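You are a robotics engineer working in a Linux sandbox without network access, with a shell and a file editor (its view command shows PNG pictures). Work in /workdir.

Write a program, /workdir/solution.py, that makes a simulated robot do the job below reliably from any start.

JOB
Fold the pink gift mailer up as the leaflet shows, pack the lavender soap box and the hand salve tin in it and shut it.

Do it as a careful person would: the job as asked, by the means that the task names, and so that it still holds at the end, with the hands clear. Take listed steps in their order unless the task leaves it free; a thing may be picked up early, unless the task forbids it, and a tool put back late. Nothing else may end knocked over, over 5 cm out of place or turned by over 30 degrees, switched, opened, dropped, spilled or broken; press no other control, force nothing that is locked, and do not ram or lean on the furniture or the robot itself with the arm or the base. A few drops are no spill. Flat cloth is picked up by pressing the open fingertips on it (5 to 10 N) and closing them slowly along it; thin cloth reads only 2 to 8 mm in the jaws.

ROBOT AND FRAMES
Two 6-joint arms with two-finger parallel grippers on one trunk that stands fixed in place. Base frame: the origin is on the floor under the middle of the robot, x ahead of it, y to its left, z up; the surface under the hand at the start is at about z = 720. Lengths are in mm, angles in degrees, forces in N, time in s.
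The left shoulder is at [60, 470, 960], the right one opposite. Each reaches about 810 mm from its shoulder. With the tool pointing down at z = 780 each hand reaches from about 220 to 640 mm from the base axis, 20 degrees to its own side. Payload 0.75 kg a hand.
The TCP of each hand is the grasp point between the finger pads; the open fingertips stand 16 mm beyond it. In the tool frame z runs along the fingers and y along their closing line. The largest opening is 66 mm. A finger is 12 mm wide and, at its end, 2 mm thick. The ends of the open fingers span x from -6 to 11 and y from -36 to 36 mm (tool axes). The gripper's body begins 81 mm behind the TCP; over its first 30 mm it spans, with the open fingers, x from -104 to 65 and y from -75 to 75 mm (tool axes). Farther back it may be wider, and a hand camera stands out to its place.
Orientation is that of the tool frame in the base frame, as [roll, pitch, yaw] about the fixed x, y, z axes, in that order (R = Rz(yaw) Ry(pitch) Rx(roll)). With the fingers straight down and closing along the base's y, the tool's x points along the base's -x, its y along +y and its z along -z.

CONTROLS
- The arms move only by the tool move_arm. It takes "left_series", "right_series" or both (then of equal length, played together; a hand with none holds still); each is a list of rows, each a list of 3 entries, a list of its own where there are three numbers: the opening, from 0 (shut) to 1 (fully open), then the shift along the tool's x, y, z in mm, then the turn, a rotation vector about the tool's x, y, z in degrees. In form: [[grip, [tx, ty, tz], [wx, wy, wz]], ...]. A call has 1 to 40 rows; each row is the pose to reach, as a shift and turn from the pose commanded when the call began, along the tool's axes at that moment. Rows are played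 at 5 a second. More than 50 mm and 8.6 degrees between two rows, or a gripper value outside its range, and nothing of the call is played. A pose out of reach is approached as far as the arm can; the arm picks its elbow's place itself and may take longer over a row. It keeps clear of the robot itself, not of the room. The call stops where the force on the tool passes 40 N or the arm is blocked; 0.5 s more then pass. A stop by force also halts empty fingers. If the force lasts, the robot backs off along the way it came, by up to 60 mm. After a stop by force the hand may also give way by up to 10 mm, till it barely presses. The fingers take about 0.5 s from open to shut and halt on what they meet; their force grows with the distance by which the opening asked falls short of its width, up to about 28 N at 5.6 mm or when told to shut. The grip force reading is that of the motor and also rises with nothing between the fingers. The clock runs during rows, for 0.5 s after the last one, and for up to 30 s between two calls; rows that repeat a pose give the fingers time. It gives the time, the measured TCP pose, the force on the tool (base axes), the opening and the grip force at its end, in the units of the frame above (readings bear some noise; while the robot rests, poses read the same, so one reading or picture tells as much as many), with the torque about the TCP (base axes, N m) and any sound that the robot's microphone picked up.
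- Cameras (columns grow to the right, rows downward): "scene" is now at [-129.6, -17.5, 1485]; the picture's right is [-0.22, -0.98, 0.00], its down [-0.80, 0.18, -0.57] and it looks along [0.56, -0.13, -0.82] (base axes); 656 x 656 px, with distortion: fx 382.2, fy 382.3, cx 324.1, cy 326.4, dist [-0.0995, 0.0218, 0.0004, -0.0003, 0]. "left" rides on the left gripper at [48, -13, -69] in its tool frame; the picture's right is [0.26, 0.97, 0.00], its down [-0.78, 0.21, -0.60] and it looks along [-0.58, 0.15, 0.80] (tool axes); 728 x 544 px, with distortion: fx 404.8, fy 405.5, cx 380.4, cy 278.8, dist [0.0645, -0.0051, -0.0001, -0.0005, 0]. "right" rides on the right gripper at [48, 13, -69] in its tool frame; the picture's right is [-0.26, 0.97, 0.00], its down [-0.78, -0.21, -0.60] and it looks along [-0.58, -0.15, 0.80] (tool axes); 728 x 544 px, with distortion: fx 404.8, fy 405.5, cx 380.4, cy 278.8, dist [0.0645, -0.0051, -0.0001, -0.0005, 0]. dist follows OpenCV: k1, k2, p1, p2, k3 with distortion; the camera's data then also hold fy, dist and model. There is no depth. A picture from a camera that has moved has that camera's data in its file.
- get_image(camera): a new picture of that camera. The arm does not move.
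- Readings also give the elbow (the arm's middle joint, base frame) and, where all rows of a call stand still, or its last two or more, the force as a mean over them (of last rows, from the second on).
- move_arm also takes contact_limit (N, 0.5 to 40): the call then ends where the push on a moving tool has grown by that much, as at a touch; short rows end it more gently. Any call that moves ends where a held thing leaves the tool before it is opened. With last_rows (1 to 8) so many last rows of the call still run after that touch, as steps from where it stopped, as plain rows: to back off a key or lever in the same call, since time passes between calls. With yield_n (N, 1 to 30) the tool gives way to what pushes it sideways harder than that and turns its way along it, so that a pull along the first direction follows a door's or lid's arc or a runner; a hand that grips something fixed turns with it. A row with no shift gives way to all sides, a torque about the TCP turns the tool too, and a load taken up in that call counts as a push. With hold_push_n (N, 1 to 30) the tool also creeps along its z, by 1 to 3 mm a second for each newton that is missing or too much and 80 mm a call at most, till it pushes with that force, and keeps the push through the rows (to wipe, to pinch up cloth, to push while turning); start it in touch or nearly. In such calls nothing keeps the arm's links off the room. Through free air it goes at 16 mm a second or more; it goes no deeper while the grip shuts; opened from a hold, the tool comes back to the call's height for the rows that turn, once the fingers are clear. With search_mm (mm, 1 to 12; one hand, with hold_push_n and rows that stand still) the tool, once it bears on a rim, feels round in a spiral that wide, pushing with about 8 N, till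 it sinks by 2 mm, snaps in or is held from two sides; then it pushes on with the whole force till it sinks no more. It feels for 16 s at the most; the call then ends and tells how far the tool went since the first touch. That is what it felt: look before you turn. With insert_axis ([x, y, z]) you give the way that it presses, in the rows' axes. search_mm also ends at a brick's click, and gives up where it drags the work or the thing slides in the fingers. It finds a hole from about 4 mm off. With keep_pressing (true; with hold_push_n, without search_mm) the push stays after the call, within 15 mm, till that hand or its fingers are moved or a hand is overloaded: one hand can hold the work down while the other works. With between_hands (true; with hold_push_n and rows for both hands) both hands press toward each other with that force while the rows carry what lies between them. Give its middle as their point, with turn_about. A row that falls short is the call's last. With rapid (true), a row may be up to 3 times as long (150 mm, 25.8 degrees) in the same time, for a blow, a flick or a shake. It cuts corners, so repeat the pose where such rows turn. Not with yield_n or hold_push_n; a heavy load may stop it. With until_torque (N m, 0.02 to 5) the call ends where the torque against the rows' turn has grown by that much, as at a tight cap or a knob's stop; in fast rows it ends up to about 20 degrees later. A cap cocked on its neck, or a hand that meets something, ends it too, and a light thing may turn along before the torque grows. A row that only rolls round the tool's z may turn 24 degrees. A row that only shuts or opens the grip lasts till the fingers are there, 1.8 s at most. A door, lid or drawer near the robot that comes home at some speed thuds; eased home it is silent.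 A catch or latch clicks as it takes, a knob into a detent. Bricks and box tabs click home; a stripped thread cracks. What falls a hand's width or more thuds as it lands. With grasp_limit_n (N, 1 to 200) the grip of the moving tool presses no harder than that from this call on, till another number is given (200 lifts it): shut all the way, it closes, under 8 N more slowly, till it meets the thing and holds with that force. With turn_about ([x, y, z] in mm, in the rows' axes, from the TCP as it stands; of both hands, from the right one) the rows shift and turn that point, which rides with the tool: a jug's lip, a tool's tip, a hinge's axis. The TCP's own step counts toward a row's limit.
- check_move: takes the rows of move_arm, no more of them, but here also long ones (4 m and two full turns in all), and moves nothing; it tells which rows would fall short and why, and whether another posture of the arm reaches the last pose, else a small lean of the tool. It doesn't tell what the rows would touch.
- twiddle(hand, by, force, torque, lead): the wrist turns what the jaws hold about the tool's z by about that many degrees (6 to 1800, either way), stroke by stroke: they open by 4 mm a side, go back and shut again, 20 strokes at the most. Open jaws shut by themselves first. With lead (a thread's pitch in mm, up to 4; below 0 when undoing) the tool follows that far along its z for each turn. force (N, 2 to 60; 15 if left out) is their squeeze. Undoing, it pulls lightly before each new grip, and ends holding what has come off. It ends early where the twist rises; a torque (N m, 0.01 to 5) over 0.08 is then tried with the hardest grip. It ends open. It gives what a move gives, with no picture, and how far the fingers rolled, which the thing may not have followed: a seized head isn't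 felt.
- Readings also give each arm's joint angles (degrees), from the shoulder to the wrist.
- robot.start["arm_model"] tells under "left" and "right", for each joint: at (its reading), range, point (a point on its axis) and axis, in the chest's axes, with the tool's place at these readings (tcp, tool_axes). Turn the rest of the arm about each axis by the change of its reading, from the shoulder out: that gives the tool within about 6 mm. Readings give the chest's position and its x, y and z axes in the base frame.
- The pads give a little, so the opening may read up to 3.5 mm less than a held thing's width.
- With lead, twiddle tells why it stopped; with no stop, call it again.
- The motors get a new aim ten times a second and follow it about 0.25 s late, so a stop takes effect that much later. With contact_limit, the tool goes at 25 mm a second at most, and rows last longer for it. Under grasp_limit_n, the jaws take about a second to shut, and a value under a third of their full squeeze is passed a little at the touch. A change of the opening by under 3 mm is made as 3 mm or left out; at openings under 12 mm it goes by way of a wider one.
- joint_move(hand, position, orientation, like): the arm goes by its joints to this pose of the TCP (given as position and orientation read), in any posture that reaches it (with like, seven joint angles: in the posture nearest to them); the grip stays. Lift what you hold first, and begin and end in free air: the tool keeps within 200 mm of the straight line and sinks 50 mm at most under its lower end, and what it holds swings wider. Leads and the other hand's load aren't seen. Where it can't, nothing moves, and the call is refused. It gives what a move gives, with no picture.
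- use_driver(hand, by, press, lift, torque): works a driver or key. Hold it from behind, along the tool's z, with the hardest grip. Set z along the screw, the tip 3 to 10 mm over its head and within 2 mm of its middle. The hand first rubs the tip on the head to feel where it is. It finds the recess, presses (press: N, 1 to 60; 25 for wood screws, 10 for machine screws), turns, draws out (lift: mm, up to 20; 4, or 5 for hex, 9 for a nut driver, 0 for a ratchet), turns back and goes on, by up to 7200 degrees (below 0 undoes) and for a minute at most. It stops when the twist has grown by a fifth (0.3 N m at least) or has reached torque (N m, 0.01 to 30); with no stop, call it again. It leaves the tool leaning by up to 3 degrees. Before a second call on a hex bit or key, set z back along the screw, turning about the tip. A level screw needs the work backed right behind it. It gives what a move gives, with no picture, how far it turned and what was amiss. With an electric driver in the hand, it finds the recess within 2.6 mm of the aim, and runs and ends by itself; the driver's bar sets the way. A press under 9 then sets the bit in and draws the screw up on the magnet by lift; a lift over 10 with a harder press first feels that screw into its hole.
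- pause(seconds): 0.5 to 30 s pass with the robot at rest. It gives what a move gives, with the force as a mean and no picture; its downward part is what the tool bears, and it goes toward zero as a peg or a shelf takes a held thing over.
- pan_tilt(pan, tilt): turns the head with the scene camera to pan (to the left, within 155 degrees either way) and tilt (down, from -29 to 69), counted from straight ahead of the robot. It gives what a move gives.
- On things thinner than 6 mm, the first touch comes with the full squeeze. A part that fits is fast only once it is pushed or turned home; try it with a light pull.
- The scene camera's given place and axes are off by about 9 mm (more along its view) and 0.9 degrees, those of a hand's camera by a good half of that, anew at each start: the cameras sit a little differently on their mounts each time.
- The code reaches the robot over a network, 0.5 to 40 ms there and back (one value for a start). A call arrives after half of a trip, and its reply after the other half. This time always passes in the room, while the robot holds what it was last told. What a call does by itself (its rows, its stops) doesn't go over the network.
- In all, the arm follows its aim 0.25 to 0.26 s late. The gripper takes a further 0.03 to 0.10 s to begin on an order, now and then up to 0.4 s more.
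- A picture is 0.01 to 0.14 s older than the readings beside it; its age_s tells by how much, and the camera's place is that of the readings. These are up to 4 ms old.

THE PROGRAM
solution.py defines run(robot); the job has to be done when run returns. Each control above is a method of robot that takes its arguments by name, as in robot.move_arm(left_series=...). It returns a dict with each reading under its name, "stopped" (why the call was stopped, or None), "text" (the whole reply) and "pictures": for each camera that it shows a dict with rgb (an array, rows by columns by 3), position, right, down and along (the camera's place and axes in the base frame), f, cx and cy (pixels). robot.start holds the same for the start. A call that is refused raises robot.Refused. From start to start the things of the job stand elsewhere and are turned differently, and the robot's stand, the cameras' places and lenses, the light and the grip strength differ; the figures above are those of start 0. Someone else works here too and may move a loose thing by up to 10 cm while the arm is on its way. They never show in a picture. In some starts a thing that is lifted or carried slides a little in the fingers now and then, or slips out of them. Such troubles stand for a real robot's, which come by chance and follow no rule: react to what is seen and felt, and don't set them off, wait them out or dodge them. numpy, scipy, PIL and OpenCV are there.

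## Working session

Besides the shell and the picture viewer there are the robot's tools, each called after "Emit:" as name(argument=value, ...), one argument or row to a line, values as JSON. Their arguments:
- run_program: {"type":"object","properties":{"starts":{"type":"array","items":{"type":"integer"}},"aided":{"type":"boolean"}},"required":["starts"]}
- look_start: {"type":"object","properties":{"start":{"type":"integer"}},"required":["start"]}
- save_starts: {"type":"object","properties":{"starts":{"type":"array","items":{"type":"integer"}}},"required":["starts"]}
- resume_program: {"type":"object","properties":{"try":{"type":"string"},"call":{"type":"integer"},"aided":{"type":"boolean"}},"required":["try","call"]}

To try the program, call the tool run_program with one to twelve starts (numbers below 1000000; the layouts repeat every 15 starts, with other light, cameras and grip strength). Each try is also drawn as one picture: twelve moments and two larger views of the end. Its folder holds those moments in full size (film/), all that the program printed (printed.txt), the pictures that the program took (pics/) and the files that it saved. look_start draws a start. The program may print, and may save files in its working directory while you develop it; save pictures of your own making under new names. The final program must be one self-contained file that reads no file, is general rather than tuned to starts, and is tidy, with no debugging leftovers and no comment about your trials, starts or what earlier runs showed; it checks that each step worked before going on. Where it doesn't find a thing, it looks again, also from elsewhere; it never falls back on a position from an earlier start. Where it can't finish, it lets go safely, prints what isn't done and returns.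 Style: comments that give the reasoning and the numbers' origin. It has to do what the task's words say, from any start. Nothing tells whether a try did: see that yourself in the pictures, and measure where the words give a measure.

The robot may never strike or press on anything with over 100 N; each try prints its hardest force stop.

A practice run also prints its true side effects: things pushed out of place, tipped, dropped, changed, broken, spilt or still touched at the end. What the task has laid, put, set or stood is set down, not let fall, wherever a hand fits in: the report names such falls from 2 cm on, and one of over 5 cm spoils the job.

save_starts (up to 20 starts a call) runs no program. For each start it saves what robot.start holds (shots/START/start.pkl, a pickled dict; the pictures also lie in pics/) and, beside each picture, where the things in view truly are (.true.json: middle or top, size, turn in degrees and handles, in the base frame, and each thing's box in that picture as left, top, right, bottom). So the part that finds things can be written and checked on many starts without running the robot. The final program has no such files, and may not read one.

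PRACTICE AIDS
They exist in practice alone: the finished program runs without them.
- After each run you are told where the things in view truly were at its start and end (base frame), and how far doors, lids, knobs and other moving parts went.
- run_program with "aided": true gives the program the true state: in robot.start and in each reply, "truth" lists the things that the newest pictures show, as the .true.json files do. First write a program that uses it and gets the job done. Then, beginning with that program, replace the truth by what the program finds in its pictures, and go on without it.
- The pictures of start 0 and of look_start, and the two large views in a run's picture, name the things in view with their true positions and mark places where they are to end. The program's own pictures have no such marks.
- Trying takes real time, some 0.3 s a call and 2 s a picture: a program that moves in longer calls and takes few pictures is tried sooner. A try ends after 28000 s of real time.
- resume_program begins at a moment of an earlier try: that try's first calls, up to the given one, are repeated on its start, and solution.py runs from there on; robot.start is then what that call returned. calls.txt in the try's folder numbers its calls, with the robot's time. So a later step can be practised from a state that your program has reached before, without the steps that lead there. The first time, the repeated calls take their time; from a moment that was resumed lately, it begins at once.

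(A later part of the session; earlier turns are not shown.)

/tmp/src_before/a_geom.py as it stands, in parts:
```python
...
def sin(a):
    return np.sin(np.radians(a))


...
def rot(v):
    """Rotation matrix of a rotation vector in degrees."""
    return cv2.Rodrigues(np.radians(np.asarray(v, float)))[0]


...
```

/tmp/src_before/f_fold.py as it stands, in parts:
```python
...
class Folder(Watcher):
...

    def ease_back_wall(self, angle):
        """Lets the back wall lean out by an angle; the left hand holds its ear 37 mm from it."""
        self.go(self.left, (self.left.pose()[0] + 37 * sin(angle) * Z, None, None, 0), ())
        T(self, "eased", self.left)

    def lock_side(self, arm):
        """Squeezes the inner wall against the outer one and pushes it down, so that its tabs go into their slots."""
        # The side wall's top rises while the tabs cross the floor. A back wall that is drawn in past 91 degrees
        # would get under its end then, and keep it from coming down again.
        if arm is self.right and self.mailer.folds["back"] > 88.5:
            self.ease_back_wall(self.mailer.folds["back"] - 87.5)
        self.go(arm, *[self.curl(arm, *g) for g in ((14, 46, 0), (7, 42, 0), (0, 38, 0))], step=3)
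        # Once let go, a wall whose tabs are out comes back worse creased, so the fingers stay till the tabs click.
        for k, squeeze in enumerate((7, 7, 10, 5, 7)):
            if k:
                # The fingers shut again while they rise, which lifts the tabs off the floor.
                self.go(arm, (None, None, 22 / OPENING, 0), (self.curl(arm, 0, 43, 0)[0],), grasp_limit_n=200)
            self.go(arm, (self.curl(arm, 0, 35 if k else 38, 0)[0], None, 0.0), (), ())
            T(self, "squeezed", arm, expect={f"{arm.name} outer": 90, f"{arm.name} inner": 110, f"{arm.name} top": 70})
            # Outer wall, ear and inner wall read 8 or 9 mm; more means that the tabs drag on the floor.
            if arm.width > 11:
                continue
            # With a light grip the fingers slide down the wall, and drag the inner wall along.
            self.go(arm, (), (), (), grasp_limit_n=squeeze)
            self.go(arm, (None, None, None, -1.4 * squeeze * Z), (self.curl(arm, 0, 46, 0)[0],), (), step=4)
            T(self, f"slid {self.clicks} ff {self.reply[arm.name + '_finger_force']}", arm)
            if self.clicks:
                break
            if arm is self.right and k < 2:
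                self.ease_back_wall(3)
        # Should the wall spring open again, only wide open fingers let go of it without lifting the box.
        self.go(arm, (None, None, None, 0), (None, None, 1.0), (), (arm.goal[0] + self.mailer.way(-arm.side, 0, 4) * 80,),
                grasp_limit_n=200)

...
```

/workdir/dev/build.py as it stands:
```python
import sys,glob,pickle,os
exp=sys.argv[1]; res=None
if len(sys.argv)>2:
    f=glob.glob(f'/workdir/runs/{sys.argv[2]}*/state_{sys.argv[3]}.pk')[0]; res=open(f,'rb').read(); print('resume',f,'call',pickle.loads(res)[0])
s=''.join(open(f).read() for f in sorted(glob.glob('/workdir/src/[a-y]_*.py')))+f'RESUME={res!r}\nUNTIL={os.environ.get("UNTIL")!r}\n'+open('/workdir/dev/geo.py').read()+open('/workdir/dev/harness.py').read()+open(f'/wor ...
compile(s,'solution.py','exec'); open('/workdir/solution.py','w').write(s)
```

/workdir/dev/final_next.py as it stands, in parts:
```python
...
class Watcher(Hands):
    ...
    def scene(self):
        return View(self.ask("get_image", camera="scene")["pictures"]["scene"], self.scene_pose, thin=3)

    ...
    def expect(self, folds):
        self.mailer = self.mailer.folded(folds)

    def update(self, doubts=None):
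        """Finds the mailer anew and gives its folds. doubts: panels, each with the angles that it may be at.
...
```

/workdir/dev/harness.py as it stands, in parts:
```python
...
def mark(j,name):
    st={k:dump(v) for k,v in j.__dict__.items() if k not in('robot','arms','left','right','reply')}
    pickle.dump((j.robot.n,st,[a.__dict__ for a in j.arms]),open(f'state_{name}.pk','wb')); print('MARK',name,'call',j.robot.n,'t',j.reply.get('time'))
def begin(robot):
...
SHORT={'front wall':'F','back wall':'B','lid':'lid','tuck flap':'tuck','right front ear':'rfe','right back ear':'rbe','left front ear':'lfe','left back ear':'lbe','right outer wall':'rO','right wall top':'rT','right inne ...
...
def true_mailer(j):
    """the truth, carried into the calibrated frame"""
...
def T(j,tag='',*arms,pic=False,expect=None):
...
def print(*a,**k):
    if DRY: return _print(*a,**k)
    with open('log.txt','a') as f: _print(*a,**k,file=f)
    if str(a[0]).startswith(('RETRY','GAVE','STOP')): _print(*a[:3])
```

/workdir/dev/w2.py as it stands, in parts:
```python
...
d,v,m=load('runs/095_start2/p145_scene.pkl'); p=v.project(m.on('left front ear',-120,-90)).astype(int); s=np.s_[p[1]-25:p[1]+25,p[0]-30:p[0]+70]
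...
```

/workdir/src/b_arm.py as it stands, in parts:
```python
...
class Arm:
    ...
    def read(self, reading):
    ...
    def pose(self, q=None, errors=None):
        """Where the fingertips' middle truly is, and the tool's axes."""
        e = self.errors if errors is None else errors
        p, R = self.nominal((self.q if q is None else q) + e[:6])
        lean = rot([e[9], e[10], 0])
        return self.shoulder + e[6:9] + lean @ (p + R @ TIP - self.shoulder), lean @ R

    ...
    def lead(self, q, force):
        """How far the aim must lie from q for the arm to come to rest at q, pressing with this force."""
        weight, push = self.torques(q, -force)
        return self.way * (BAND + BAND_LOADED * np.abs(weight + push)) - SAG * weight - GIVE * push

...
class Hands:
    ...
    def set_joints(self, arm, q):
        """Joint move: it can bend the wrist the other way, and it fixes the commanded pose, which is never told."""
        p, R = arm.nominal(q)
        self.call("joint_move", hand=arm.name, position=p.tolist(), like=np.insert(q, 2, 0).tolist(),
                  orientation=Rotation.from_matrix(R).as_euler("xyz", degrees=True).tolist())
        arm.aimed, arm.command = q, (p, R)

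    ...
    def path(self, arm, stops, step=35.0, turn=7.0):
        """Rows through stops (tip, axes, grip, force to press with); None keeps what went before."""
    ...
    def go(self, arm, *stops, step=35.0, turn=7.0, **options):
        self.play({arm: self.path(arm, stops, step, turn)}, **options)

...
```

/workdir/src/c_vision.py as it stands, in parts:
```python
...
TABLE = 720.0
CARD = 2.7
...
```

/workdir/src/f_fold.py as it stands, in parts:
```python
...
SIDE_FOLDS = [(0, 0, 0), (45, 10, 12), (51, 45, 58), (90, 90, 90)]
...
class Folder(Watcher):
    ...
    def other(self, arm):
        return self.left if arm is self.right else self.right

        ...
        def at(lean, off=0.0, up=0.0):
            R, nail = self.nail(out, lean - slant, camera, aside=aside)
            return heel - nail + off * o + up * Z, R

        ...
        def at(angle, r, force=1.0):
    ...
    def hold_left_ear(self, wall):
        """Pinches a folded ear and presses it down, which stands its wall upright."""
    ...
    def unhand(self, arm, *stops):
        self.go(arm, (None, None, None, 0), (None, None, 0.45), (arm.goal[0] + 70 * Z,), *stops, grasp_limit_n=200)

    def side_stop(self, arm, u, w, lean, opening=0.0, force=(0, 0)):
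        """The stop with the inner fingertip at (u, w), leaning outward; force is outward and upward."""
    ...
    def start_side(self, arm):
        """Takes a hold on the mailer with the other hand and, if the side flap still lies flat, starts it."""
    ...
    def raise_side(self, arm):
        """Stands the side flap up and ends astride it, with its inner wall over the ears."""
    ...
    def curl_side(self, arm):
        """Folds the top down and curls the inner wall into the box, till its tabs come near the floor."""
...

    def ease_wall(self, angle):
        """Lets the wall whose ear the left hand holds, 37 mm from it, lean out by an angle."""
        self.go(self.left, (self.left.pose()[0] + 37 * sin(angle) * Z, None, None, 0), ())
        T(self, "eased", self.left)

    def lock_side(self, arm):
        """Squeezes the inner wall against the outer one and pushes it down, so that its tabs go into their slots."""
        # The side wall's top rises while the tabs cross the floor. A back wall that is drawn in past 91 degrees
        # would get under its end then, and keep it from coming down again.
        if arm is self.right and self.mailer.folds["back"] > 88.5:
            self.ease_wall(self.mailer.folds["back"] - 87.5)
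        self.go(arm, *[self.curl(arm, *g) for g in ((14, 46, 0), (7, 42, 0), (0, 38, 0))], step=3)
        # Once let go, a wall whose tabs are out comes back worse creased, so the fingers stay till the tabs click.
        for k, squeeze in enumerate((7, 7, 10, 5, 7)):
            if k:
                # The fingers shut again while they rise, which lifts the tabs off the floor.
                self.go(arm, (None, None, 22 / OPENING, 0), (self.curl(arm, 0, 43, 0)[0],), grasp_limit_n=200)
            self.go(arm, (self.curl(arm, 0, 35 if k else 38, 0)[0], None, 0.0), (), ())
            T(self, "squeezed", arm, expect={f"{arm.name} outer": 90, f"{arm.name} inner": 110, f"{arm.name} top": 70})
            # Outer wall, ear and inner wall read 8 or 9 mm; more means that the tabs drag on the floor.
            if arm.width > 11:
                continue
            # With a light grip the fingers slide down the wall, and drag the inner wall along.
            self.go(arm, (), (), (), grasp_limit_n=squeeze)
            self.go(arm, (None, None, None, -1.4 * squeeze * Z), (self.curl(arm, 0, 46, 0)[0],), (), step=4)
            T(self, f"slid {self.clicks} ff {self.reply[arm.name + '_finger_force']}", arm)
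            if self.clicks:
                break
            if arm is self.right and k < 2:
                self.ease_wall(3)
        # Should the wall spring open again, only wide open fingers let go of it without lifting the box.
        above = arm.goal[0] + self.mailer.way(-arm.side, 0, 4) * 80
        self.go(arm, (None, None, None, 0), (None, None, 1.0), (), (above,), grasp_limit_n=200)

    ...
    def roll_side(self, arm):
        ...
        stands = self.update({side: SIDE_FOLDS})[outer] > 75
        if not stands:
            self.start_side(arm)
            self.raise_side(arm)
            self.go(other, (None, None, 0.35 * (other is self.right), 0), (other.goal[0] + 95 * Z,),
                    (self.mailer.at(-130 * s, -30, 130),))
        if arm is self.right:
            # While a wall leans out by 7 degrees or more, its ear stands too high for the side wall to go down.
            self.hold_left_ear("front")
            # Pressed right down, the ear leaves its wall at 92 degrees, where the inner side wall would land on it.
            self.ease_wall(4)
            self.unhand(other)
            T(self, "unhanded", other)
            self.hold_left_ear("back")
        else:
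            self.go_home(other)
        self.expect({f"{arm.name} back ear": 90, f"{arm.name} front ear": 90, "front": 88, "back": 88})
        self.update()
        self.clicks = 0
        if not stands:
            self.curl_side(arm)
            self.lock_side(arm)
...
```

```bash
cd /workdir; cat > dev/e60.py <<'E'
def run(robot):
    j=begin(robot); arm,other=j.right,j.left
    side="right outer, right top, right inner"
    j.update({side: SIDE_FOLDS}); j.start_side(arm); j.raise_side(arm)
    j.go(other, (None, None, 0.0, 0), (other.goal[0] + 95 * Z,), (j.mailer.at(-130, -30, 130),))
    mark(j,'astride')
    def show(tag):
        true_mailer(j); t=j.robot.truth
        print(tag,{k:(round(t[n]['now'],1),j.robot.n-t[n]['n']) for n,k in SHORT.items() if k in('F','B','lfe','rfe','rO','rT','rI') and n in t},'z',round(other.pose()[0][2]-TABLE,1),'F',other.force,'tilt',t['pink gift mailer']['tilt'])
    show('before')
    j.hold_left_ear("front"); show('held')
    p=other.pose()[0]
    for d in (0,2,3,4,5,6,7,8):
        j.go(other,(p+d*Z,None,None,0),()); show(f'up {d}')
    j.unhand(other); show('unhanded')
    j.hold_left_ear("back"); show('back')
    j.expect({"right back ear": 90, "right front ear": 90, "front": 88, "back": 88}); j.update(); j.clicks=0
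    j.curl_side(arm); show('curl'); j.lock_side(arm); show('locked')
E
python3 dev/build.py e60 126_start314 lears
```

```text
resume /workdir/runs/126_start314/state_lears.pk call 163
```

Emit:
resume_program(
  try="runs/126_start314",
  call=163,
  aided=true,
)

```text
start 314: the program ran to its end; ended at 480 s after 56 calls; force stops 0; side effects: gift mailer left back ear is still touched; gift mailer left front ear is still touched; picture: runs/130_start314/film.png
truly, at the start (base frame, mm): pink gift mailer middle [345.0, -11.0, 721.0], turned -117.0 degrees; lavender soap box middle [314.0, -383.0, 733.0], turned -86.0 degrees; pink gift mailer inside top [349.0, -12.0, 723.0], turned -117.0 degrees; hand salve tin middle [407.0, -383.0, 732.0], turned -90.0 degrees; pink gift mailer front wall middle [265.0, 31.0, 721.0], turned to 0.0 degrees (shut 90.0, open 0.0); pink gift mailer right front ear middle [213.0, -73.0, 721.0], turned to -0.0 degrees (shut 90.0, open 0.0); pink gift mailer right outer wall middle [288.0, -122.0, 721.0], turned to -0.0 degrees (shut 90.0, open 0.0); pink gift mailer back wall middle [426.0, -52.0, 721.0], turned to -0.0 degrees (shut 90.0, open 0.0); pink gift mailer right wall top middle [272.0, -153.0, 721.0], turned to 0.0 degrees (shut 90.0, open 0.0); pink gift mailer left front ear middle [319.0, 134.0, 721.0], turned to -0.0 degrees (shut 90.0, open 0.0); pink gift mailer left outer wall middle [402.0, 101.0, 721.0], turned to -0.0 degrees (shut 90.0, open 0.0); pink gift mailer right back ear middle [371.0, -155.0, 721.0], turned to 0.0 degrees (shut 90.0, open 0.0); pink gift mailer right inner wall middle [256.0, -183.0, 721.0], turned to 0.0 degrees (shut 90.0, open 0.0); pink gift mailer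 left wall top middle [418.0, 132.0, 721.0], turned to 0.0 degrees (shut 90.0, open 0.0); pink gift mailer left back ear middle [478.0, 52.0, 721.0], turned to 0.0 degrees (shut 90.0, open 0.0); bamboo gift tray middle [359.0, -383.0, 725.0], turned -90.0 degrees
truly, at the end (base frame, mm): pink gift mailer middle [408.0, 6.0, 721.0], turned -90.0 degrees; lavender soap box middle [314.0, -383.0, 733.0], turned -86.0 degrees; pink gift mailer inside top [412.0, 6.0, 723.0], turned -90.0 degrees; hand salve tin middle [407.0, -383.0, 732.0], turned -90.0 degrees; pink gift mailer left back ear middle [443.0, 104.0, 753.0], turned to 71.0 degrees (shut 90.0, open 0.0); pink gift mailer left front ear middle [376.0, 98.0, 752.0], turned to 84.8 degrees (shut 90.0, open 0.0); pink gift mailer right lid wing middle [470.0, -100.0, 843.0], turned to 0.0 degrees (shut 90.0, open 0.0); pink gift mailer left outer wall middle [408.0, 131.0, 722.0], turned to 0.8 degrees (shut 90.0, open 0.0); pink gift mailer right wall top middle [407.0, -84.0, 785.0], turned to 80.8 degrees (shut 90.0, open 0.0); pink gift mailer left wall top middle [409.0, 166.0, 722.0], turned to 0.3 degrees (shut 90.0, open 0.0); pink gift mailer right outer wall middle [407.0, -88.0, 753.0], turned to 89.6 degrees (shut 90.0, open 0.0); pink gift mailer right inner wall middle [407.0, -81.0, 755.0], turned to 98.5 degrees (shut 90.0, open 0.0); pink gift mailer left lid wing middle [472.0, 111.0, 843.0], turned to 0.0 degrees (shut 90.0, open 0.0); pink gift mailer left inner wall middle [409.0, 200.0, 723.0], turned to 0.1 degrees (shut 90.0, open 0.0); pink gift mailer back wall middle [468.0, 5.0, 753.0], turned to 88.0 degrees (shut 90.0, open 0.0); pink gift mailer lid middle [471.0, 5.0, 842.0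], turned to -0.1 degrees (shut 90.0, open 0.0)
truly, parts that move: pink gift mailer front wall turns from 90 (shut) to 0 (open) degrees: 0 at the start, 0 to 92.3 on the way, 90 at the end; pink gift mailer right front ear turns from 90 (shut) to 0 (open) degrees: -0 at the start, -0 to 90.9 on the way, 89.5 at the end; pink gift mailer right outer wall turns from 90 (shut) to 0 (open) degrees: -0 at the start, -0 to 90.4 on the way, 89.6 at the end; pink gift mailer back wall turns from 90 (shut) to 0 (open) degrees: -0 at the start, -0 to 88.9 on the way, 88 at the end; pink gift mailer right wall top turns from 90 (shut) to 0 (open) degrees: 0 at the start, -1.3 to 99.4 on the way, 80.8 at the end; pink gift mailer left front ear turns from 90 (shut) to 0 (open) degrees: -0 at the start, -0 to 90.2 on the way, 84.8 at the end; pink gift mailer left outer wall turns from 90 (shut) to 0 (open) degrees: -0 at the start, -0 to 2.1 on the way, 0.8 at the end; pink gift mailer right back ear turns from 90 (shut) to 0 (open) degrees: 0 at the start, 0 to 97.3 on the way, 89.5 at the end
```

```bash
cd /workdir; cut -c1-190 runs/130_start314/log.txt | grep -v "^   see" | tail -24
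```

```text
MARK astride call 194 t 432.2
before {'F': (81.5, 0), 'B': (76.0, 0), 'rfe': (90.8, 0), 'lfe': (86.1, 0), 'rO': (89.8, 0), 'rT': (62.0, 0), 'rI': (17.0, 0)} z 129.0 F [ 2.9 -1.3 -1.1] tilt 0
[197] ear held: F=92 rfe=90 lfe=90 rT=60 rI=16 | off [-2. 0.9] 0.5 | l miss [-2 -2 0] F [-4 -5 9] w 3 f-/left front ear:-1
held {'F': (92.3, 0), 'B': (np.float64(75.5), 3), 'rfe': (89.7, 0), 'lfe': (90.2, 0), 'rO': (90.1, 0), 'rT': (59.7, 0), 'rI': (15.8, 0)} z 39.1 F [-4.9  4.3  8.8] tilt 0
up 0 {'F': (92.3, 0), 'B': (np.float64(75.5), 4), 'rfe': (89.7, 0), 'lfe': (90.2, 0), 'rO': (90.1, 0), 'rT': (59.7, 0), 'rI': (15.8, 0)} z 39.2 F [ 1.1 -3.  -2.6] tilt 0
up 2 {'F': (92.1, 0), 'B': (np.float64(75.5), 5), 'rfe': (89.8, 0), 'lfe': (89.7, 0), 'rO': (90.3, 0), 'rT': (59.6, 0), 'rI': (15.8, 0)} z 40.2 F [ 2.  -4.2 -2.4] tilt 0
up 3 {'F': (92.0, 0), 'B': (np.float64(75.5), 6), 'rfe': (90.0, 0), 'lfe': (89.4, 0), 'rO': (90.4, 0), 'rT': (59.6, 0), 'rI': (15.8, 0)} z 41.4 F [ 2.4 -3.4 -4. ] tilt 1
up 4 {'F': (92.0, 0), 'B': (np.float64(75.5), 7), 'rfe': (90.0, 0), 'lfe': (89.4, 0), 'rO': (90.4, 0), 'rT': (59.6, 0), 'rI': (15.8, 0)} z 41.9 F [ 2.  -4.4 -3.4] tilt 1
up 5 {'F': (91.9, 0), 'B': (np.float64(75.5), 8), 'rfe': (90.0, 0), 'lfe': (89.5, 0), 'rO': (90.4, 0), 'rT': (59.6, 0), 'rI': (15.8, 0)} z 43.1 F [ 2.  -3.3 -3.7] tilt 1
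up 6 {'F': (91.8, 0), 'B': (np.float64(75.5), 9), 'rfe': (90.0, 0), 'lfe': (89.3, 0), 'rO': (90.4, 0), 'rT': (59.6, 0), 'rI': (15.8, 0)} z 43.6 F [ 1.9 -2.5 -3.7] tilt 1
up 7 {'F': (91.5, 0), 'B': (np.float64(75.5), 10), 'rfe': (89.8, 0), 'lfe': (89.0, 0), 'rO': (90.3, 0), 'rT': (59.6, 0), 'rI': (15.8, 0)} z 44.1 F [ 2.1 -2.3 -3.5] tilt 1
up 8 {'F': (91.2, 0), 'B': (np.float64(75.5), 11), 'rfe': (89.8, 0), 'lfe': (89.0, 0), 'rO': (90.3, 0), 'rT': (59.6, 0), 'rI': (15.8, 0)} z 45.4 F [ 1.9 -3.2 -2.8] tilt 2
unhanded {'F': (90.0, 0), 'B': (76.0, 0), 'rfe': (89.4, 0), 'lfe': (86.1, 0), 'rO': (88.3, 0), 'rT': (59.4, 0), 'rI': (15.7, 0)} z 118.5 F [-0.3 -1.4 -1.1] tilt 0
[209] ear held: F=90 B=88 rbe=90 lfe=85 lbe=73 rT=57 | off [-1.9 2.5] 0.1 | l miss [-5 5 -0] F [-1 5 7] w 2 f+/left back ear:1 f-/left back ear:-2
back {'F': (np.float64(90.0), 3), 'B': (np.float64(88.3), 2), 'rfe': (89.8, 0), 'lfe': (85.3, 0), 'rO': (90.2, 0), 'rT': (57.1, 0), 'rI': (15.0, 0)} z 38.9 F [5.2 0.8 7.3] tilt 0
[211] ridge: rO=88 rT=98 rI=21 | off [0.2 0.7] -0.1 | r miss [ 0 -3 -6] F [ 2 1 19] w 32 f-/right outer:0 f+/right top:-0 f+/right inner:-1
[212] curl 22: rO=90 rT=99 rI=58 | off [-0.2 0.9] 0.1 | r miss [0 4 3] F [ 3 -1 3] w 27 f-/right outer:0 f+/right inner:0
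MARK curlright call 212 t 467.8
curl {'F': (np.float64(90.0), 6), 'B': (88.8, 0), 'rfe': (89.9, 0), 'lfe': (85.3, 0), 'rO': (90.4, 0), 'rT': (99.4, 0), 'rI': (57.8, 0)} z 38.9 F [1.4 3.2 9.2] tilt 0
[214] squeezed: lfe=87 rO=89 rT=77 rI=93 lO=2 | off [ 2.5 -2.3] -0.8 tilt 2 z 725.0 | r miss [-1 -0 3] F [-4 3 -1] w 16 f-/right outer:-1 f-/right top:0
[216] squeezed: lfe=86 lbe=71 rT=72 rI=108 | off [ 4.5 -3.4] -0.1 tilt 1 z 724.0 | r miss [ 4 0 -3] F [-5 2 -5] w 8 f-/right outer:-1 f-/right top:-0 f+/right inner:0
   MSG 218 heard: click, click
[218] slid 2 ff 7.2: lfe=85 rT=81 rI=100 lO=1 | off [ 4.6 -4.7] -0.5 | r miss [ 5 -1 -3] F [ 3 -2 11] w 9 f-/right outer:-0 f+/right inner:-0
locked {'F': (np.float64(90.0), 13), 'B': (np.float64(87.7), 1), 'rfe': (89.5, 0), 'lfe': (84.8, 0), 'rO': (89.6, 0), 'rT': (80.8, 0), 'rI': (98.5, 0)} z 38.7 F [0.9 2.3 7.9] tilt 0
```

```bash
cd /workdir; python3 - <<'E'
import sys
sys.path.insert(0,'dev'); from ed import sub
sub('f_fold.py','''    def ease_wall(self, angle):
        """Lets the wall whose ear the left hand holds, 37 mm from it, lean out by an angle."""''','''    def ease_back_wall(self, angle):
        """Lets the back wall lean out by an angle; the left hand holds its ear 37 mm from it."""''')
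sub('f_fold.py','self.ease_wall(self.mailer','self.ease_back_wall(self.mailer')
sub('f_fold.py','self.ease_wall(3)','self.ease_back_wall(3)')
sub('f_fold.py','''            # Pressed right down, the ear leaves its wall at 92 degrees, where the inner side wall would land on it.
            self.ease_wall(4)
            self.unhand(other)
            T(self, "unhanded", other)
''','''            self.unhand(other)
''')
E
cat > dev/e61.py <<'E'
def run(robot):
    j=begin(robot); j.robot.n=202; arm,other=j.right,j.left
    for a in j.arms:
        a.read(robot.start); a.goal=a.pose(); a.push=np.zeros(3)
    arm.grip=30/66; other.grip=0.0
    j.expect({"right back ear": 90, "right front ear": 90, "front": 88, "back": 88,"right outer":89,"right top":42,"right inner":30})
    j.update()
    for a,f in ((other,-6*Z),(arm,-4*Z)): j.set_joints(a,a.q+a.lead(a.q,f)); a.push=f
    def show(tag):
        j.scene(); true_mailer(j); t=j.robot.truth
        print(tag,{k:(round(float(t[n]['now']),1),j.robot.n-t[n]['n']) for n,k in SHORT.items() if k in('F','B','lfe','rfe','rO','rT','rI') and n in t},'tilt',t['pink gift mailer']['tilt'])
    show('before')
    for u,w in ((83,72),(85,73),(87,74),(90,75),(93,76)):
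        j.go(arm,j.side_stop(arm,u,w,62,30,(0,0)),(),step=4); show(f'out {u}')
    j.go(arm,j.side_stop(arm,81,71,62,30,(0,-4)),step=4); show('in')
    j.clicks=0
    j.curl_side(arm); show('curl'); j.lock_side(arm); show('locked')
E
python3 dev/build.py e61 130_start314 astride
```

```text
resume /workdir/runs/130_start314/state_astride.pk call 194
```

Emit:
resume_program(
  try="runs/122_start314",
  call=202,
  aided=true,
)

```text
start 314: the program ran to its end; ended at 506 s after 46 calls; force stops 0; side effects: gift mailer left back ear is still touched; picture: runs/131_start314/film.png
truly, at the start (base frame, mm): pink gift mailer middle [345.0, -11.0, 721.0], turned -117.0 degrees; lavender soap box middle [314.0, -383.0, 733.0], turned -86.0 degrees; pink gift mailer inside top [349.0, -12.0, 723.0], turned -117.0 degrees; hand salve tin middle [407.0, -383.0, 732.0], turned -90.0 degrees; pink gift mailer front wall middle [265.0, 31.0, 721.0], turned to 0.0 degrees (shut 90.0, open 0.0); pink gift mailer right front ear middle [213.0, -73.0, 721.0], turned to -0.0 degrees (shut 90.0, open 0.0); pink gift mailer right outer wall middle [288.0, -122.0, 721.0], turned to -0.0 degrees (shut 90.0, open 0.0); pink gift mailer back wall middle [426.0, -52.0, 721.0], turned to -0.0 degrees (shut 90.0, open 0.0); pink gift mailer right wall top middle [272.0, -153.0, 721.0], turned to 0.0 degrees (shut 90.0, open 0.0); pink gift mailer left front ear middle [319.0, 134.0, 721.0], turned to -0.0 degrees (shut 90.0, open 0.0); pink gift mailer left outer wall middle [402.0, 101.0, 721.0], turned to -0.0 degrees (shut 90.0, open 0.0); pink gift mailer right back ear middle [371.0, -155.0, 721.0], turned to 0.0 degrees (shut 90.0, open 0.0);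 pink gift mailer right inner wall middle [256.0, -183.0, 721.0], turned to 0.0 degrees (shut 90.0, open 0.0); pink gift mailer left wall top middle [418.0, 132.0, 721.0], turned to 0.0 degrees (shut 90.0, open 0.0); pink gift mailer left back ear middle [478.0, 52.0, 721.0], turned to 0.0 degrees (shut 90.0, open 0.0); bamboo gift tray middle [359.0, -383.0, 725.0], turned -90.0 degrees
truly, at the end (base frame, mm): pink gift mailer middle [422.0, 1.0, 725.0], turned -80.0 degrees; lavender soap box middle [314.0, -383.0, 733.0], turned -86.0 degrees; pink gift mailer inside top [426.0, 1.0, 726.0], turned -80.0 degrees; hand salve tin middle [407.0, -383.0, 732.0], turned -90.0 degrees; pink gift mailer left back ear middle [444.0, 107.0, 761.0], turned to 62.3 degrees (shut 90.0, open 0.0); pink gift mailer right inner wall middle [440.0, -104.0, 788.0], turned to 66.8 degrees (shut 90.0, open 0.0); pink gift mailer left outer wall middle [401.0, 124.0, 729.0], turned to 0.6 degrees (shut 90.0, open 0.0); pink gift mailer left front ear middle [373.0, 85.0, 760.0], turned to 85.4 degrees (shut 90.0, open 0.0); pink gift mailer left wall top middle [396.0, 158.0, 731.0], turned to 0.5 degrees (shut 90.0, open 0.0); pink gift mailer right wall top middle [445.0, -132.0, 773.0], turned to 41.9 degrees (shut 90.0, open 0.0); pink gift mailer left lid wing middle [477.0, 113.0, 849.0], turned to 0.0 degrees (shut 90.0, open 0.0); pink gift mailer right lid wing middle [512.0, -95.0, 841.0], turned to 0.0 degrees (shut 90.0, open 0.0); pink gift mailer right outer wall middle [441.0, -112.0, 745.0], turned to 50.9 degrees (shut 90.0, open 0.0); pink gift mailer left inner wall middle [390.0, 192.0, 733.0], turned to 0.1 degrees (shut 90.0, open 0.0); pink gift mailer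 back wall middle [484.0, 10.0, 756.0], turned to 83.7 degrees (shut 90.0, open 0.0); pink gift mailer front wall middle [362.0, -10.0, 756.0], turned to 86.4 degrees (shut 90.0, open 0.0)
truly, parts that move: pink gift mailer front wall turns from 90 (shut) to 0 (open) degrees: 0 at the start, 0 to 92.3 on the way, 86.4 at the end; pink gift mailer right front ear turns from 90 (shut) to 0 (open) degrees: -0 at the start, -0 to -0 on the way, -0 at the end; pink gift mailer right outer wall turns from 90 (shut) to 0 (open) degrees: -0 at the start, -0 to 90.4 on the way, 50.9 at the end; pink gift mailer back wall turns from 90 (shut) to 0 (open) degrees: -0 at the start, -0 to 87.5 on the way, 83.7 at the end; pink gift mailer right wall top turns from 90 (shut) to 0 (open) degrees: 0 at the start, 0 to 76.8 on the way, 41.9 at the end; pink gift mailer left front ear turns from 90 (shut) to 0 (open) degrees: -0 at the start, -0 to 85.9 on the way, 85.4 at the end; pink gift mailer left outer wall turns from 90 (shut) to 0 (open) degrees: -0 at the start, -0 to 1.7 on the way, 0.6 at the end; pink gift mailer right back ear turns from 90 (shut) to 0 (open) degrees: 0 at the start, 0 to 0 on the way, 0 at the end
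```

```bash
cd /workdir; cut -c1-190 runs/131_start314/log.txt
```

```text
   see [410.7  14.9 -88.8] 0.83 {'back': 85} err [-1.  -0.3  0.4]
before {'F': (92.2, 0), 'B': (86.8, 0), 'lfe': (85.6, 0), 'rO': (90.4, 0), 'rT': (51.8, 0), 'rI': (15.6, 0)} tilt 0
out 83 {'F': (92.2, 0), 'B': (86.9, 0), 'lfe': (85.1, 0), 'rO': (90.4, 0), 'rT': (48.3, 0), 'rI': (14.7, 0)} tilt 0
out 85 {'F': (92.2, 0), 'B': (86.9, 0), 'lfe': (84.8, 0), 'rO': (90.3, 0), 'rT': (38.4, 0), 'rI': (12.2, 0)} tilt 0
out 87 {'F': (92.3, 0), 'B': (86.9, 0), 'lfe': (84.7, 0), 'rO': (89.0, 0), 'rT': (33.5, 0), 'rI': (10.8, 0)} tilt 0
out 90 {'F': (92.3, 0), 'B': (86.9, 0), 'lfe': (84.6, 0), 'rO': (86.8, 0), 'rT': (33.0, 0), 'rI': (10.7, 0)} tilt 0
out 93 {'F': (92.3, 0), 'B': (87.0, 0), 'lfe': (84.5, 0), 'rO': (84.3, 0), 'rT': (31.7, 0), 'rI': (10.4, 0)} tilt 0
in {'F': (92.3, 0), 'B': (87.0, 0), 'lfe': (84.4, 0), 'rO': (90.4, 0), 'rT': (40.0, 0), 'rI': (9.9, 0)} tilt 0
[219] ridge: F=92 B=87 lfe=84 lbe=72 rO=90 rT=67 rI=10 | off [-0.9 1.8] 0.7 | r miss [ 5 4 -0] F [12 -4 26] w 32 f+/right top:-1 f+/right inner:-2
[220] curl 22: F=91 rO=88 rT=77 rI=82 | off [-2.5 2.6] 0.4 | r miss [-2 2 3] F [ 2 -0 3] w 27 f-/right outer:-0 f+/right inner:0
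MARK curlright call 220 t 469.4
curl {'F': (91.3, 0), 'B': (86.9, 0), 'lfe': (84.9, 0), 'rO': (88.4, 0), 'rT': (76.8, 0), 'rI': (81.9, 0)} tilt 0
   MSG 222 stopped in row 8 (right hand): the held thing left the tool; the commanded pose is now the measured one
[226] squeezed: lbe=70 rO=90 rT=70 rI=110 lO=2 | off [ 1.7 -1.3] 0.2 tilt 2 z 724.0 | r miss [ 0 -3 -0] F [-3 2 -0] w 8 f+/right back ear:-3 f-/right outer:-2 f-/right top:-0 f+/right inner:
[228] slid 0 ff 7.9: lO=1 | off [ 1. -2.2] -0.5 | r miss [ 1 -3 -2] F [ 2 -4 10] w 9 f+/right back ear:-3 f-/right outer:-0 f+/right inner:0
[229] eased: lfe=85 rI=110 | off [ 0.6 -3.2] 0.2 | l miss [-0 -2 -1] F [ 2 2 -4] w 2 f-/left back ear:-2
[231] squeezed: rT=68 rI=112 | off [3.7 1.7] 2.0 tilt 2 z 728.0 | r miss [ 2 -2 -4] F [-3 1 -5] w 8 f+/right back ear:-3 f-/right outer:-2 f-/right top:-1 f+/right inner:1
[233] slid 0 ff 7.8: | off [ 2.1 -0.3] 1.4 tilt 1 z 724.0 | r miss [ 2 -4 -3] F [ 4 -4 11] w 9 f+/front:-0 f+/right back ear:-3 f-/right outer:0 f+/right inner:-1
[234] eased: | off [ 1.9 -0.3] 1.8 tilt 1 z 724.0 | l miss [-1 -1 -1] F [ 3 3 -3] w 2 f+/left back ear:0 f-/left back ear:-1
[236] squeezed: lbe=69 | off [3.8 3.7] 3.2 tilt 2 z 732.0 | r miss [ 3 -0 -3] F [-4 1 -4] w 9 f+/right back ear:-2 f-/right outer:-1 f-/right top:-1 f+/right inner:0
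[238] slid 0 ff 11.3: B=86 rT=70 rI=110 | off [ 4.3 -1.3] 2.5 tilt 2 z 725.0 | r miss [ 4 -6 -6] F [ 6 -6 15] w 9 f+/front:-3 f+/right back ear:-2 f-/right outer:0 f-/right top:1 f+/right in
[240] squeezed: F=88 rT=68 rI=112 | off [4.2 5.3] 4.0 tilt 3 z 734.0 | r miss [ 3 -1 -4] F [-3 1 -5] w 9 f-/right outer:-2 f-/right top:-2 f+/right inner:1
[242] slid 0 ff 6.9: lbe=67 | off [3.9 2.3] 4.0 tilt 2 z 726.0 | r miss [ 5 -4 -8] F [ 2 -2 3] w 10 f+/front:-5 f-/right outer:-1 f-/right top:-0 f+/right inner:-1
[244] squeezed: F=86 B=85 lbe=69 rT=69 rI=111 | off [3.8 5.7] 4.3 tilt 2 z 733.0 | r miss [ 3 -2 -4] F [-3 1 -4] w 9 f-/right outer:-2 f-/right top:-2 f+/right inner:0
[246] slid 0 ff 8.1: lbe=68 | off [3.7 2.1] 4.1 tilt 2 z 725.0 | r miss [ 5 -5 -7] F [ 4 -4 10] w 10 f+/front:-4 f-/right outer:-0 f-/right top:-0 f+/right inner:-1
locked {'F': (86.4, 0), 'B': (83.7, 0), 'lfe': (85.4, 0), 'rO': (50.9, 0), 'rT': (41.9, 0), 'rI': (66.8, 0)} tilt 2
```

```bash
cd /workdir; cat > dev/e60.py <<'E'
def run(robot):
    j=begin(robot); arm,other=j.right,j.left
    def show(tag):
        true_mailer(j); t=j.robot.truth
        print(tag,{k:(round(float(t[n]['now']),1),j.robot.n-t[n]['n']) for n,k in SHORT.items() if k in('F','B','lfe','rfe','rO','rT','rI') and n in t},'z',round(other.pose()[0][2]-TABLE,1),'F',other.force,'tilt',t['pink gift mailer']['tilt'])
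    j.hold_left_ear("front"); show('held')
    p,R=other.pose(); m=j.mailer; c=m.at(0,-59.1,1.35)
    for a in (0,2,4,6,8):
        A=rot(a*m.R@X)
        j.go(other,(c+A@(p-c),A@R,None,0),()); show(f'turn {a}')
    j.unhand(other); j.scene(); show('unhanded')
    j.hold_left_ear("back"); j.scene(); show('back')
    j.expect({"right back ear": 90, "right front ear": 90, "front": 88, "back": 88}); j.update(); j.clicks=0
    j.curl_side(arm); j.scene(); show('curl'); j.lock_side(arm); j.scene(); show('locked')
E
python3 dev/build.py e60 130_start314 astride
```

```text
resume /workdir/runs/130_start314/state_astride.pk call 194
```

Emit:
resume_program(
  try="runs/130_start314",
  call=194,
  aided=true,
)

```text
start 314: the program ran to its end; ended at 475 s after 24 calls; force stops 0; side effects: gift mailer left back ear is still touched; gift mailer left front ear is still touched; picture: runs/132_start314/film.png
truly, at the start (base frame, mm): pink gift mailer middle [345.0, -11.0, 721.0], turned -117.0 degrees; lavender soap box middle [314.0, -383.0, 733.0], turned -86.0 degrees; pink gift mailer inside top [349.0, -12.0, 723.0], turned -117.0 degrees; hand salve tin middle [407.0, -383.0, 732.0], turned -90.0 degrees; pink gift mailer front wall middle [265.0, 31.0, 721.0], turned to 0.0 degrees (shut 90.0, open 0.0); pink gift mailer right front ear middle [213.0, -73.0, 721.0], turned to -0.0 degrees (shut 90.0, open 0.0); pink gift mailer right outer wall middle [288.0, -122.0, 721.0], turned to -0.0 degrees (shut 90.0, open 0.0); pink gift mailer back wall middle [426.0, -52.0, 721.0], turned to -0.0 degrees (shut 90.0, open 0.0); pink gift mailer right wall top middle [272.0, -153.0, 721.0], turned to 0.0 degrees (shut 90.0, open 0.0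); pink gift mailer left front ear middle [319.0, 134.0, 721.0], turned to -0.0 degrees (shut 90.0, open 0.0); pink gift mailer left outer wall middle [402.0, 101.0, 721.0], turned to -0.0 degrees (shut 90.0, open 0.0); pink gift mailer right back ear middle [371.0, -155.0, 721.0], turned to 0.0 degrees (shut 90.0, open 0.0); pink gift mailer right inner wall middle [256.0, -183.0, 721.0], turned to 0.0 degrees (shut 90.0, open 0.0); pink gift mailer left wall top middle [418.0, 132.0, 721.0], turned to 0.0 degrees (shut 90.0, open 0.0); pink gift mailer left back ear middle [478.0, 52.0, 721.0], turned to 0.0 degrees (shut 90.0, open 0.0); bamboo gift tray middle [359.0, -383.0, 725.0], turned -90.0 degrees
truly, at the end (base frame, mm): pink gift mailer middle [411.0, 7.0, 721.0], turned -90.0 degrees; lavender soap box middle [314.0, -383.0, 733.0], turned -86.0 degrees; pink gift mailer inside top [415.0, 7.0, 723.0], turned -90.0 degrees; hand salve tin middle [407.0, -383.0, 732.0], turned -90.0 degrees; pink gift mailer left back ear middle [447.0, 105.0, 752.0], turned to 71.0 degrees (shut 90.0, open 0.0); pink gift mailer right lid wing middle [472.0, -99.0, 843.0], turned to 0.0 degrees (shut 90.0, open 0.0); pink gift mailer left front ear middle [377.0, 100.0, 753.0], turned to 84.8 degrees (shut 90.0, open 0.0); pink gift mailer right wall top middle [410.0, -83.0, 785.0], turned to 81.3 degrees (shut 90.0, open 0.0); pink gift mailer left outer wall middle [412.0, 132.0, 722.0], turned to 0.8 degrees (shut 90.0, open 0.0); pink gift mailer left wall top middle [412.0, 167.0, 722.0], turned to 0.5 degrees (shut 90.0, open 0.0); pink gift mailer left lid wing middle [474.0, 112.0, 843.0], turned to 0.0 degrees (shut 90.0, open 0.0); pink gift mailer right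 outer wall middle [410.0, -86.0, 753.0], turned to 89.6 degrees (shut 90.0, open 0.0); pink gift mailer right inner wall middle [410.0, -79.0, 755.0], turned to 98.0 degrees (shut 90.0, open 0.0); pink gift mailer left inner wall middle [413.0, 201.0, 723.0], turned to 0.3 degrees (shut 90.0, open 0.0); pink gift mailer back wall middle [471.0, 7.0, 753.0], turned to 88.8 degrees (shut 90.0, open 0.0); pink gift mailer lid middle [473.0, 7.0, 842.0], turned to -0.3 degrees (shut 90.0, open 0.0)
truly, parts that move: pink gift mailer front wall turns from 90 (shut) to 0 (open) degrees: 0 at the start, 0 to 92.3 on the way, 84.2 at the end; pink gift mailer right front ear turns from 90 (shut) to 0 (open) degrees: -0 at the start, -0 to 93.1 on the way, 89.5 at the end; pink gift mailer right outer wall turns from 90 (shut) to 0 (open) degrees: -0 at the start, -0 to 90.4 on the way, 89.6 at the end; pink gift mailer back wall turns from 90 (shut) to 0 (open) degrees: -0 at the start, -0 to 88.8 on the way, 88.8 at the end; pink gift mailer right wall top turns from 90 (shut) to 0 (open) degrees: 0 at the start, -1.3 to 99 on the way, 81.3 at the end; pink gift mailer left front ear turns from 90 (shut) to 0 (open) degrees: -0 at the start, -0 to 90.4 on the way, 84.8 at the end; pink gift mailer left outer wall turns from 90 (shut) to 0 (open) degrees: -0 at the start, -0 to 2.2 on the way, 0.8 at the end; pink gift mailer right back ear turns from 90 (shut) to 0 (open) degrees: 0 at the start, 0 to 96.9 on the way, 89.5 at the end
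```

```bash
cd /workdir; cut -c1-190 runs/132_start314/log.txt
```

```text
[197] ear held: F=92 rfe=90 rbe=96 lfe=90 lbe=81 rO=90 rT=60 rI=16 | off [-1.9 1.6] 0.1 | l miss [-3 -3 -0] F [-5 -5 10] w 3 f-/left front ear:-1
held {'F': (92.3, 0), 'rfe': (89.6, 0), 'lfe': (89.6, 0), 'rO': (90.0, 0), 'rT': (59.6, 0), 'rI': (15.8, 0)} z 38.8 F [-5.2  4.6  9.6] tilt 0
turn 0 {'F': (92.2, 0), 'rfe': (89.6, 0), 'lfe': (89.5, 0), 'rO': (90.0, 0), 'rT': (59.5, 0), 'rI': (15.7, 0)} z 38.9 F [ 2.5 -4.2 -1.2] tilt 0
turn 2 {'F': (90.3, 0), 'rfe': (89.6, 0), 'lfe': (89.2, 0), 'rO': (89.9, 0), 'rT': (59.5, 0), 'rI': (15.7, 0)} z 39.9 F [ 3.6 -3.7 -2.7] tilt 0
turn 4 {'F': (88.2, 0), 'rfe': (89.6, 0), 'lfe': (89.6, 0), 'rO': (89.9, 0), 'rT': (59.4, 0), 'rI': (15.7, 0)} z 41.0 F [ 2.9 -4.6 -2.5] tilt 0
turn 6 {'F': (86.4, 0), 'rfe': (89.6, 0), 'lfe': (89.4, 0), 'rO': (89.9, 0), 'rT': (59.3, 0), 'rI': (15.7, 0)} z 42.0 F [ 3.  -2.6 -2.3] tilt 0
turn 8 {'F': (84.2, 0), 'rfe': (89.6, 0), 'lfe': (89.8, 0), 'rO': (89.9, 0), 'rT': (59.1, 0), 'rI': (15.6, 0)} z 43.0 F [ 3.6 -2.4 -2.7] tilt 0
unhanded {'F': (84.2, 0), 'B': (76.0, 0), 'rfe': (89.6, 0), 'lfe': (86.1, 0), 'rO': (89.9, 0), 'rT': (58.9, 0), 'rI': (15.6, 0)} z 115.9 F [-0.2 -0.1 -2.3] tilt 0
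[207] ear held: F=85 B=88 rbe=90 lfe=86 lbe=72 rT=58 | off [-1.6 2.8] -0.7 | l miss [-5 7 2] F [-2 4 8] w 2 f+/left back ear:1 f-/left back ear:-2
back {'F': (84.9, 4), 'B': (87.7, 3), 'rfe': (89.9, 0), 'lfe': (85.5, 0), 'rO': (90.3, 0), 'rT': (57.6, 0), 'rI': (15.1, 0)} z 41.1 F [4.1 1.8 8. ] tilt 0
   see [411.1  13.7 -89.6] 0.70 {'back': 87} err [-0.3 -0.5  0.3]
[210] ridge: F=86 rfe=93 rT=97 rI=21 | off [-0.5 0.3] -0.3 | r miss [-1 -4 -6] F [ 1 2 18] w 32 f-/right outer:0 f+/right top:-1 f+/right inner:-1
[211] curl 22: rfe=90 rT=99 rI=57 | off [-0.6 0.6] -0.1 | r miss [-1 1 2] F [ 2 -2 2] w 28 f-/right outer:-0 f+/right inner:1
MARK curlright call 211 t 465.4
curl {'F': (86.0, 8), 'B': (88.6, 0), 'rfe': (89.8, 0), 'lfe': (85.6, 0), 'rO': (90.2, 0), 'rT': (99.0, 0), 'rI': (57.1, 0)} z 40.6 F [1.7 1.9 8.2] tilt 0
[214] squeezed: rT=75 rI=105 lO=2 | off [ 1.8 -1. ] -0.1 tilt 2 z 725.0 | r miss [ 1 -1 1] F [-1 1 -3] w 8 f-/right outer:-2 f-/right top:-0 f+/right inner:0
   MSG 216 heard: click, click
[216] slid 2 ff 7.7: lbe=71 rT=81 rI=99 lO=1 | off [ 2.4 -2.7] -0.3 | r miss [ 2 -2 -1] F [ 1 -2 11] w 9 f-/right outer:-0 f+/right inner:0
locked {'F': (86.6, 14), 'B': (88.3, 6), 'rfe': (89.5, 0), 'lfe': (84.8, 0), 'rO': (89.6, 0), 'rT': (81.3, 0), 'rI': (98.0, 0)} z 40.3 F [1.5 1.8 9.1] tilt 0
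```

```bash
cd /workdir; python3 - <<'E'
import sys
sys.path.insert(0,'dev'); from ed import sub
sub('f_fold.py','''    def ease_back_wall(self, angle):
        """Lets the back wall lean out by an angle; the left hand holds its ear 37 mm from it."""
        self.go(self.left, (self.left.pose()[0] + 37 * sin(angle) * Z, None, None, 0), ())
''','''    def ease_wall(self, wall, angle):
        """Leans a wall out by an angle: the left hand, which holds its ear, turns about the wall's crease."""
        m, e, (tip, R) = self.mailer, 1 if wall == "back" else -1, self.left.pose()
        crease, turn = m.at(0, 59.1 * e, CARD / 2), rot(-e * angle * m.R @ X)
        self.go(self.left, (crease + turn @ (tip - crease), turn @ R, None, 0), ())
''')
sub('f_fold.py','self.ease_back_wall(self.mailer','self.ease_wall("back", self.mailer')
sub('f_fold.py','self.ease_back_wall(3)','self.ease_wall("back", 2)')
sub('f_fold.py','''            self.hold_left_ear("front")
            self.unhand(other)
''','''            self.hold_left_ear("front")
            # With its ear on the floor the wall leans in by 2.3 degrees; from 1.3 on, the inner side wall lands on it.
            self.ease_wall("front", 4)
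            self.unhand(other)
''')
E
UNTIL=right python3 dev/build.py e40 126_start315 lears; ls runs/115_start30*/state_lears.pk runs/110*/state_lears.pk; grep -h "MARK lears" runs/126*/log.txt runs/115*/log.txt runs/110*/log.txt
```

```text
resume /workdir/runs/126_start315/state_lears.pk call 158
runs/110_start100/state_lears.pk
runs/110_start101/state_lears.pk
runs/110_start102/state_lears.pk
runs/110_start104/state_lears.pk
runs/115_start302/state_lears.pk
runs/115_start304/state_lears.pk
MARK lears call 158 t 349.4
MARK lears call 161 t 356.5
MARK lears call 163 t 354.9
MARK lears call 158 t 349.8
MARK lears call 158 t 346.7
MARK lears call 158 t 347.2
MARK lears call 163 t 355.9
MARK lears call 166 t 373.9
MARK lears call 158 t 346.0
MARK lears call 169 t 372.7
```

Emit:
resume_program(
  try="runs/126_start315",
  call=158,
  aided=true,
)

```text
start 315: the program ran to its end; ended at 491 s after 58 calls; force stops 0; side effects: none; picture: runs/133_start315/film.png
truly, at the start (base frame, mm): pink gift mailer middle [312.0, -7.0, 721.0], turned -114.0 degrees; lavender soap box middle [301.0, -417.0, 733.0], turned -76.0 degrees; pink gift mailer inside top [316.0, -9.0, 723.0], turned -114.0 degrees; hand salve tin middle [393.0, -401.0, 732.0], turned -80.0 degrees; pink gift mailer right outer wall middle [262.0, -122.0, 721.0], turned to -0.0 degrees (shut 90.0, open 0.0); pink gift mailer front wall middle [229.0, 29.0, 721.0], turned to 0.0 degrees (shut 90.0, open 0.0); pink gift mailer right wall top middle [248.0, -154.0, 721.0], turned to 0.0 degrees (shut 90.0, open 0.0); pink gift mailer back wall middle [395.0, -43.0, 721.0], turned to -0.0 degrees (shut 90.0, open 0.0); pink gift mailer right back ear middle [347.0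, -149.0, 721.0], turned to 0.0 degrees (shut 90.0, open 0.0); pink gift mailer right inner wall middle [234.0, -185.0, 721.0], turned to 0.0 degrees (shut 90.0, open 0.0); pink gift mailer left outer wall middle [362.0, 107.0, 721.0], turned to -0.0 degrees (shut 90.0, open 0.0); pink gift mailer left front ear middle [276.0, 135.0, 721.0], turned to -0.0 degrees (shut 90.0, open 0.0); pink gift mailer left back ear middle [440.0, 64.0, 721.0], turned to 0.0 degrees (shut 90.0, open 0.0); pink gift mailer right lid wing middle [435.0, -176.0, 721.0], turned to 0.0 degrees (shut 90.0, open 0.0); pink gift mailer lid middle [476.0, -79.0, 721.0], turned to -0.0 degrees (shut 90.0, open 0.0); bamboo gift tray middle [346.0, -409.0, 725.0], turned -80.0 degrees
truly, at the end (base frame, mm): pink gift mailer middle [408.0, 18.0, 721.0], turned -88.0 degrees; lavender soap box middle [301.0, -417.0, 733.0], turned -76.0 degrees; pink gift mailer inside top [412.0, 18.0, 723.0], turned -88.0 degrees; hand salve tin middle [393.0, -401.0, 732.0], turned -80.0 degrees; pink gift mailer left inner wall middle [403.0, 212.0, 722.0], turned to 0.3 degrees (shut 90.0, open 0.0); pink gift mailer left lid wing middle [467.0, 125.0, 843.0], turned to 0.0 degrees (shut 90.0, open 0.0); pink gift mailer left wall top middle [404.0, 178.0, 722.0], turned to 0.4 degrees (shut 90.0, open 0.0); pink gift mailer left front ear middle [372.0, 109.0, 752.0], turned to 84.8 degrees (shut 90.0, open 0.0); pink gift mailer left outer wall middle [405.0, 143.0, 722.0], turned to 0.0 degrees (shut 90.0, open 0.0); pink gift mailer left back ear middle [440.0, 118.0, 752.0], turned to 70.1 degrees (shut 90.0, open 0.0); bamboo gift tray middle [346.0, -409.0, 725.0], turned -80.0 degrees; pink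 gift mailer right lid wing middle [473.0, -85.0, 843.0], turned to -1.4 degrees (shut 90.0, open 0.0); pink gift mailer lid middle [470.0, 20.0, 842.0], turned to -0.3 degrees (shut 90.0, open 0.0); pink gift mailer tuck flap middle [472.0, 20.0, 927.0], turned to -1.3 degrees (shut 90.0, open 0.0); pink gift mailer right wall top middle [411.0, -72.0, 785.0], turned to 84.4 degrees (shut 90.0, open 0.0); pink gift mailer front wall middle [349.0, 17.0, 753.0], turned to 88.8 degrees (shut 90.0, open 0.0)
truly, parts that move: pink gift mailer right outer wall turns from 90 (shut) to 0 (open) degrees: -0 at the start, -0.1 to 90.8 on the way, 89.6 at the end; pink gift mailer front wall turns from 90 (shut) to 0 (open) degrees: 0 at the start, 0 to 148.9 on the way, 88.8 at the end; pink gift mailer right wall top turns from 90 (shut) to 0 (open) degrees: 0 at the start, -0.1 to 98.1 on the way, 84.4 at the end; pink gift mailer back wall turns from 90 (shut) to 0 (open) degrees: -0 at the start, -0 to 142 on the way, 88.9 at the end; pink gift mailer right back ear turns from 90 (shut) to 0 (open) degrees: 0 at the start, -45.3 to 155.2 on the way, 89.5 at the end; pink gift mailer right inner wall turns from 90 (shut) to 0 (open) degrees: 0 at the start, 0 to 99.9 on the way, 94.9 at the end; pink gift mailer left outer wall turns from 90 (shut) to 0 (open) degrees: -0 at the start, -6.3 to 0.9 on the way, 0 at the end; pink gift mailer left front ear turns from 90 (shut) to 0 (open) degrees: -0 at the start, -29.6 to 166.5 on the way, 84.8 at the end
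```

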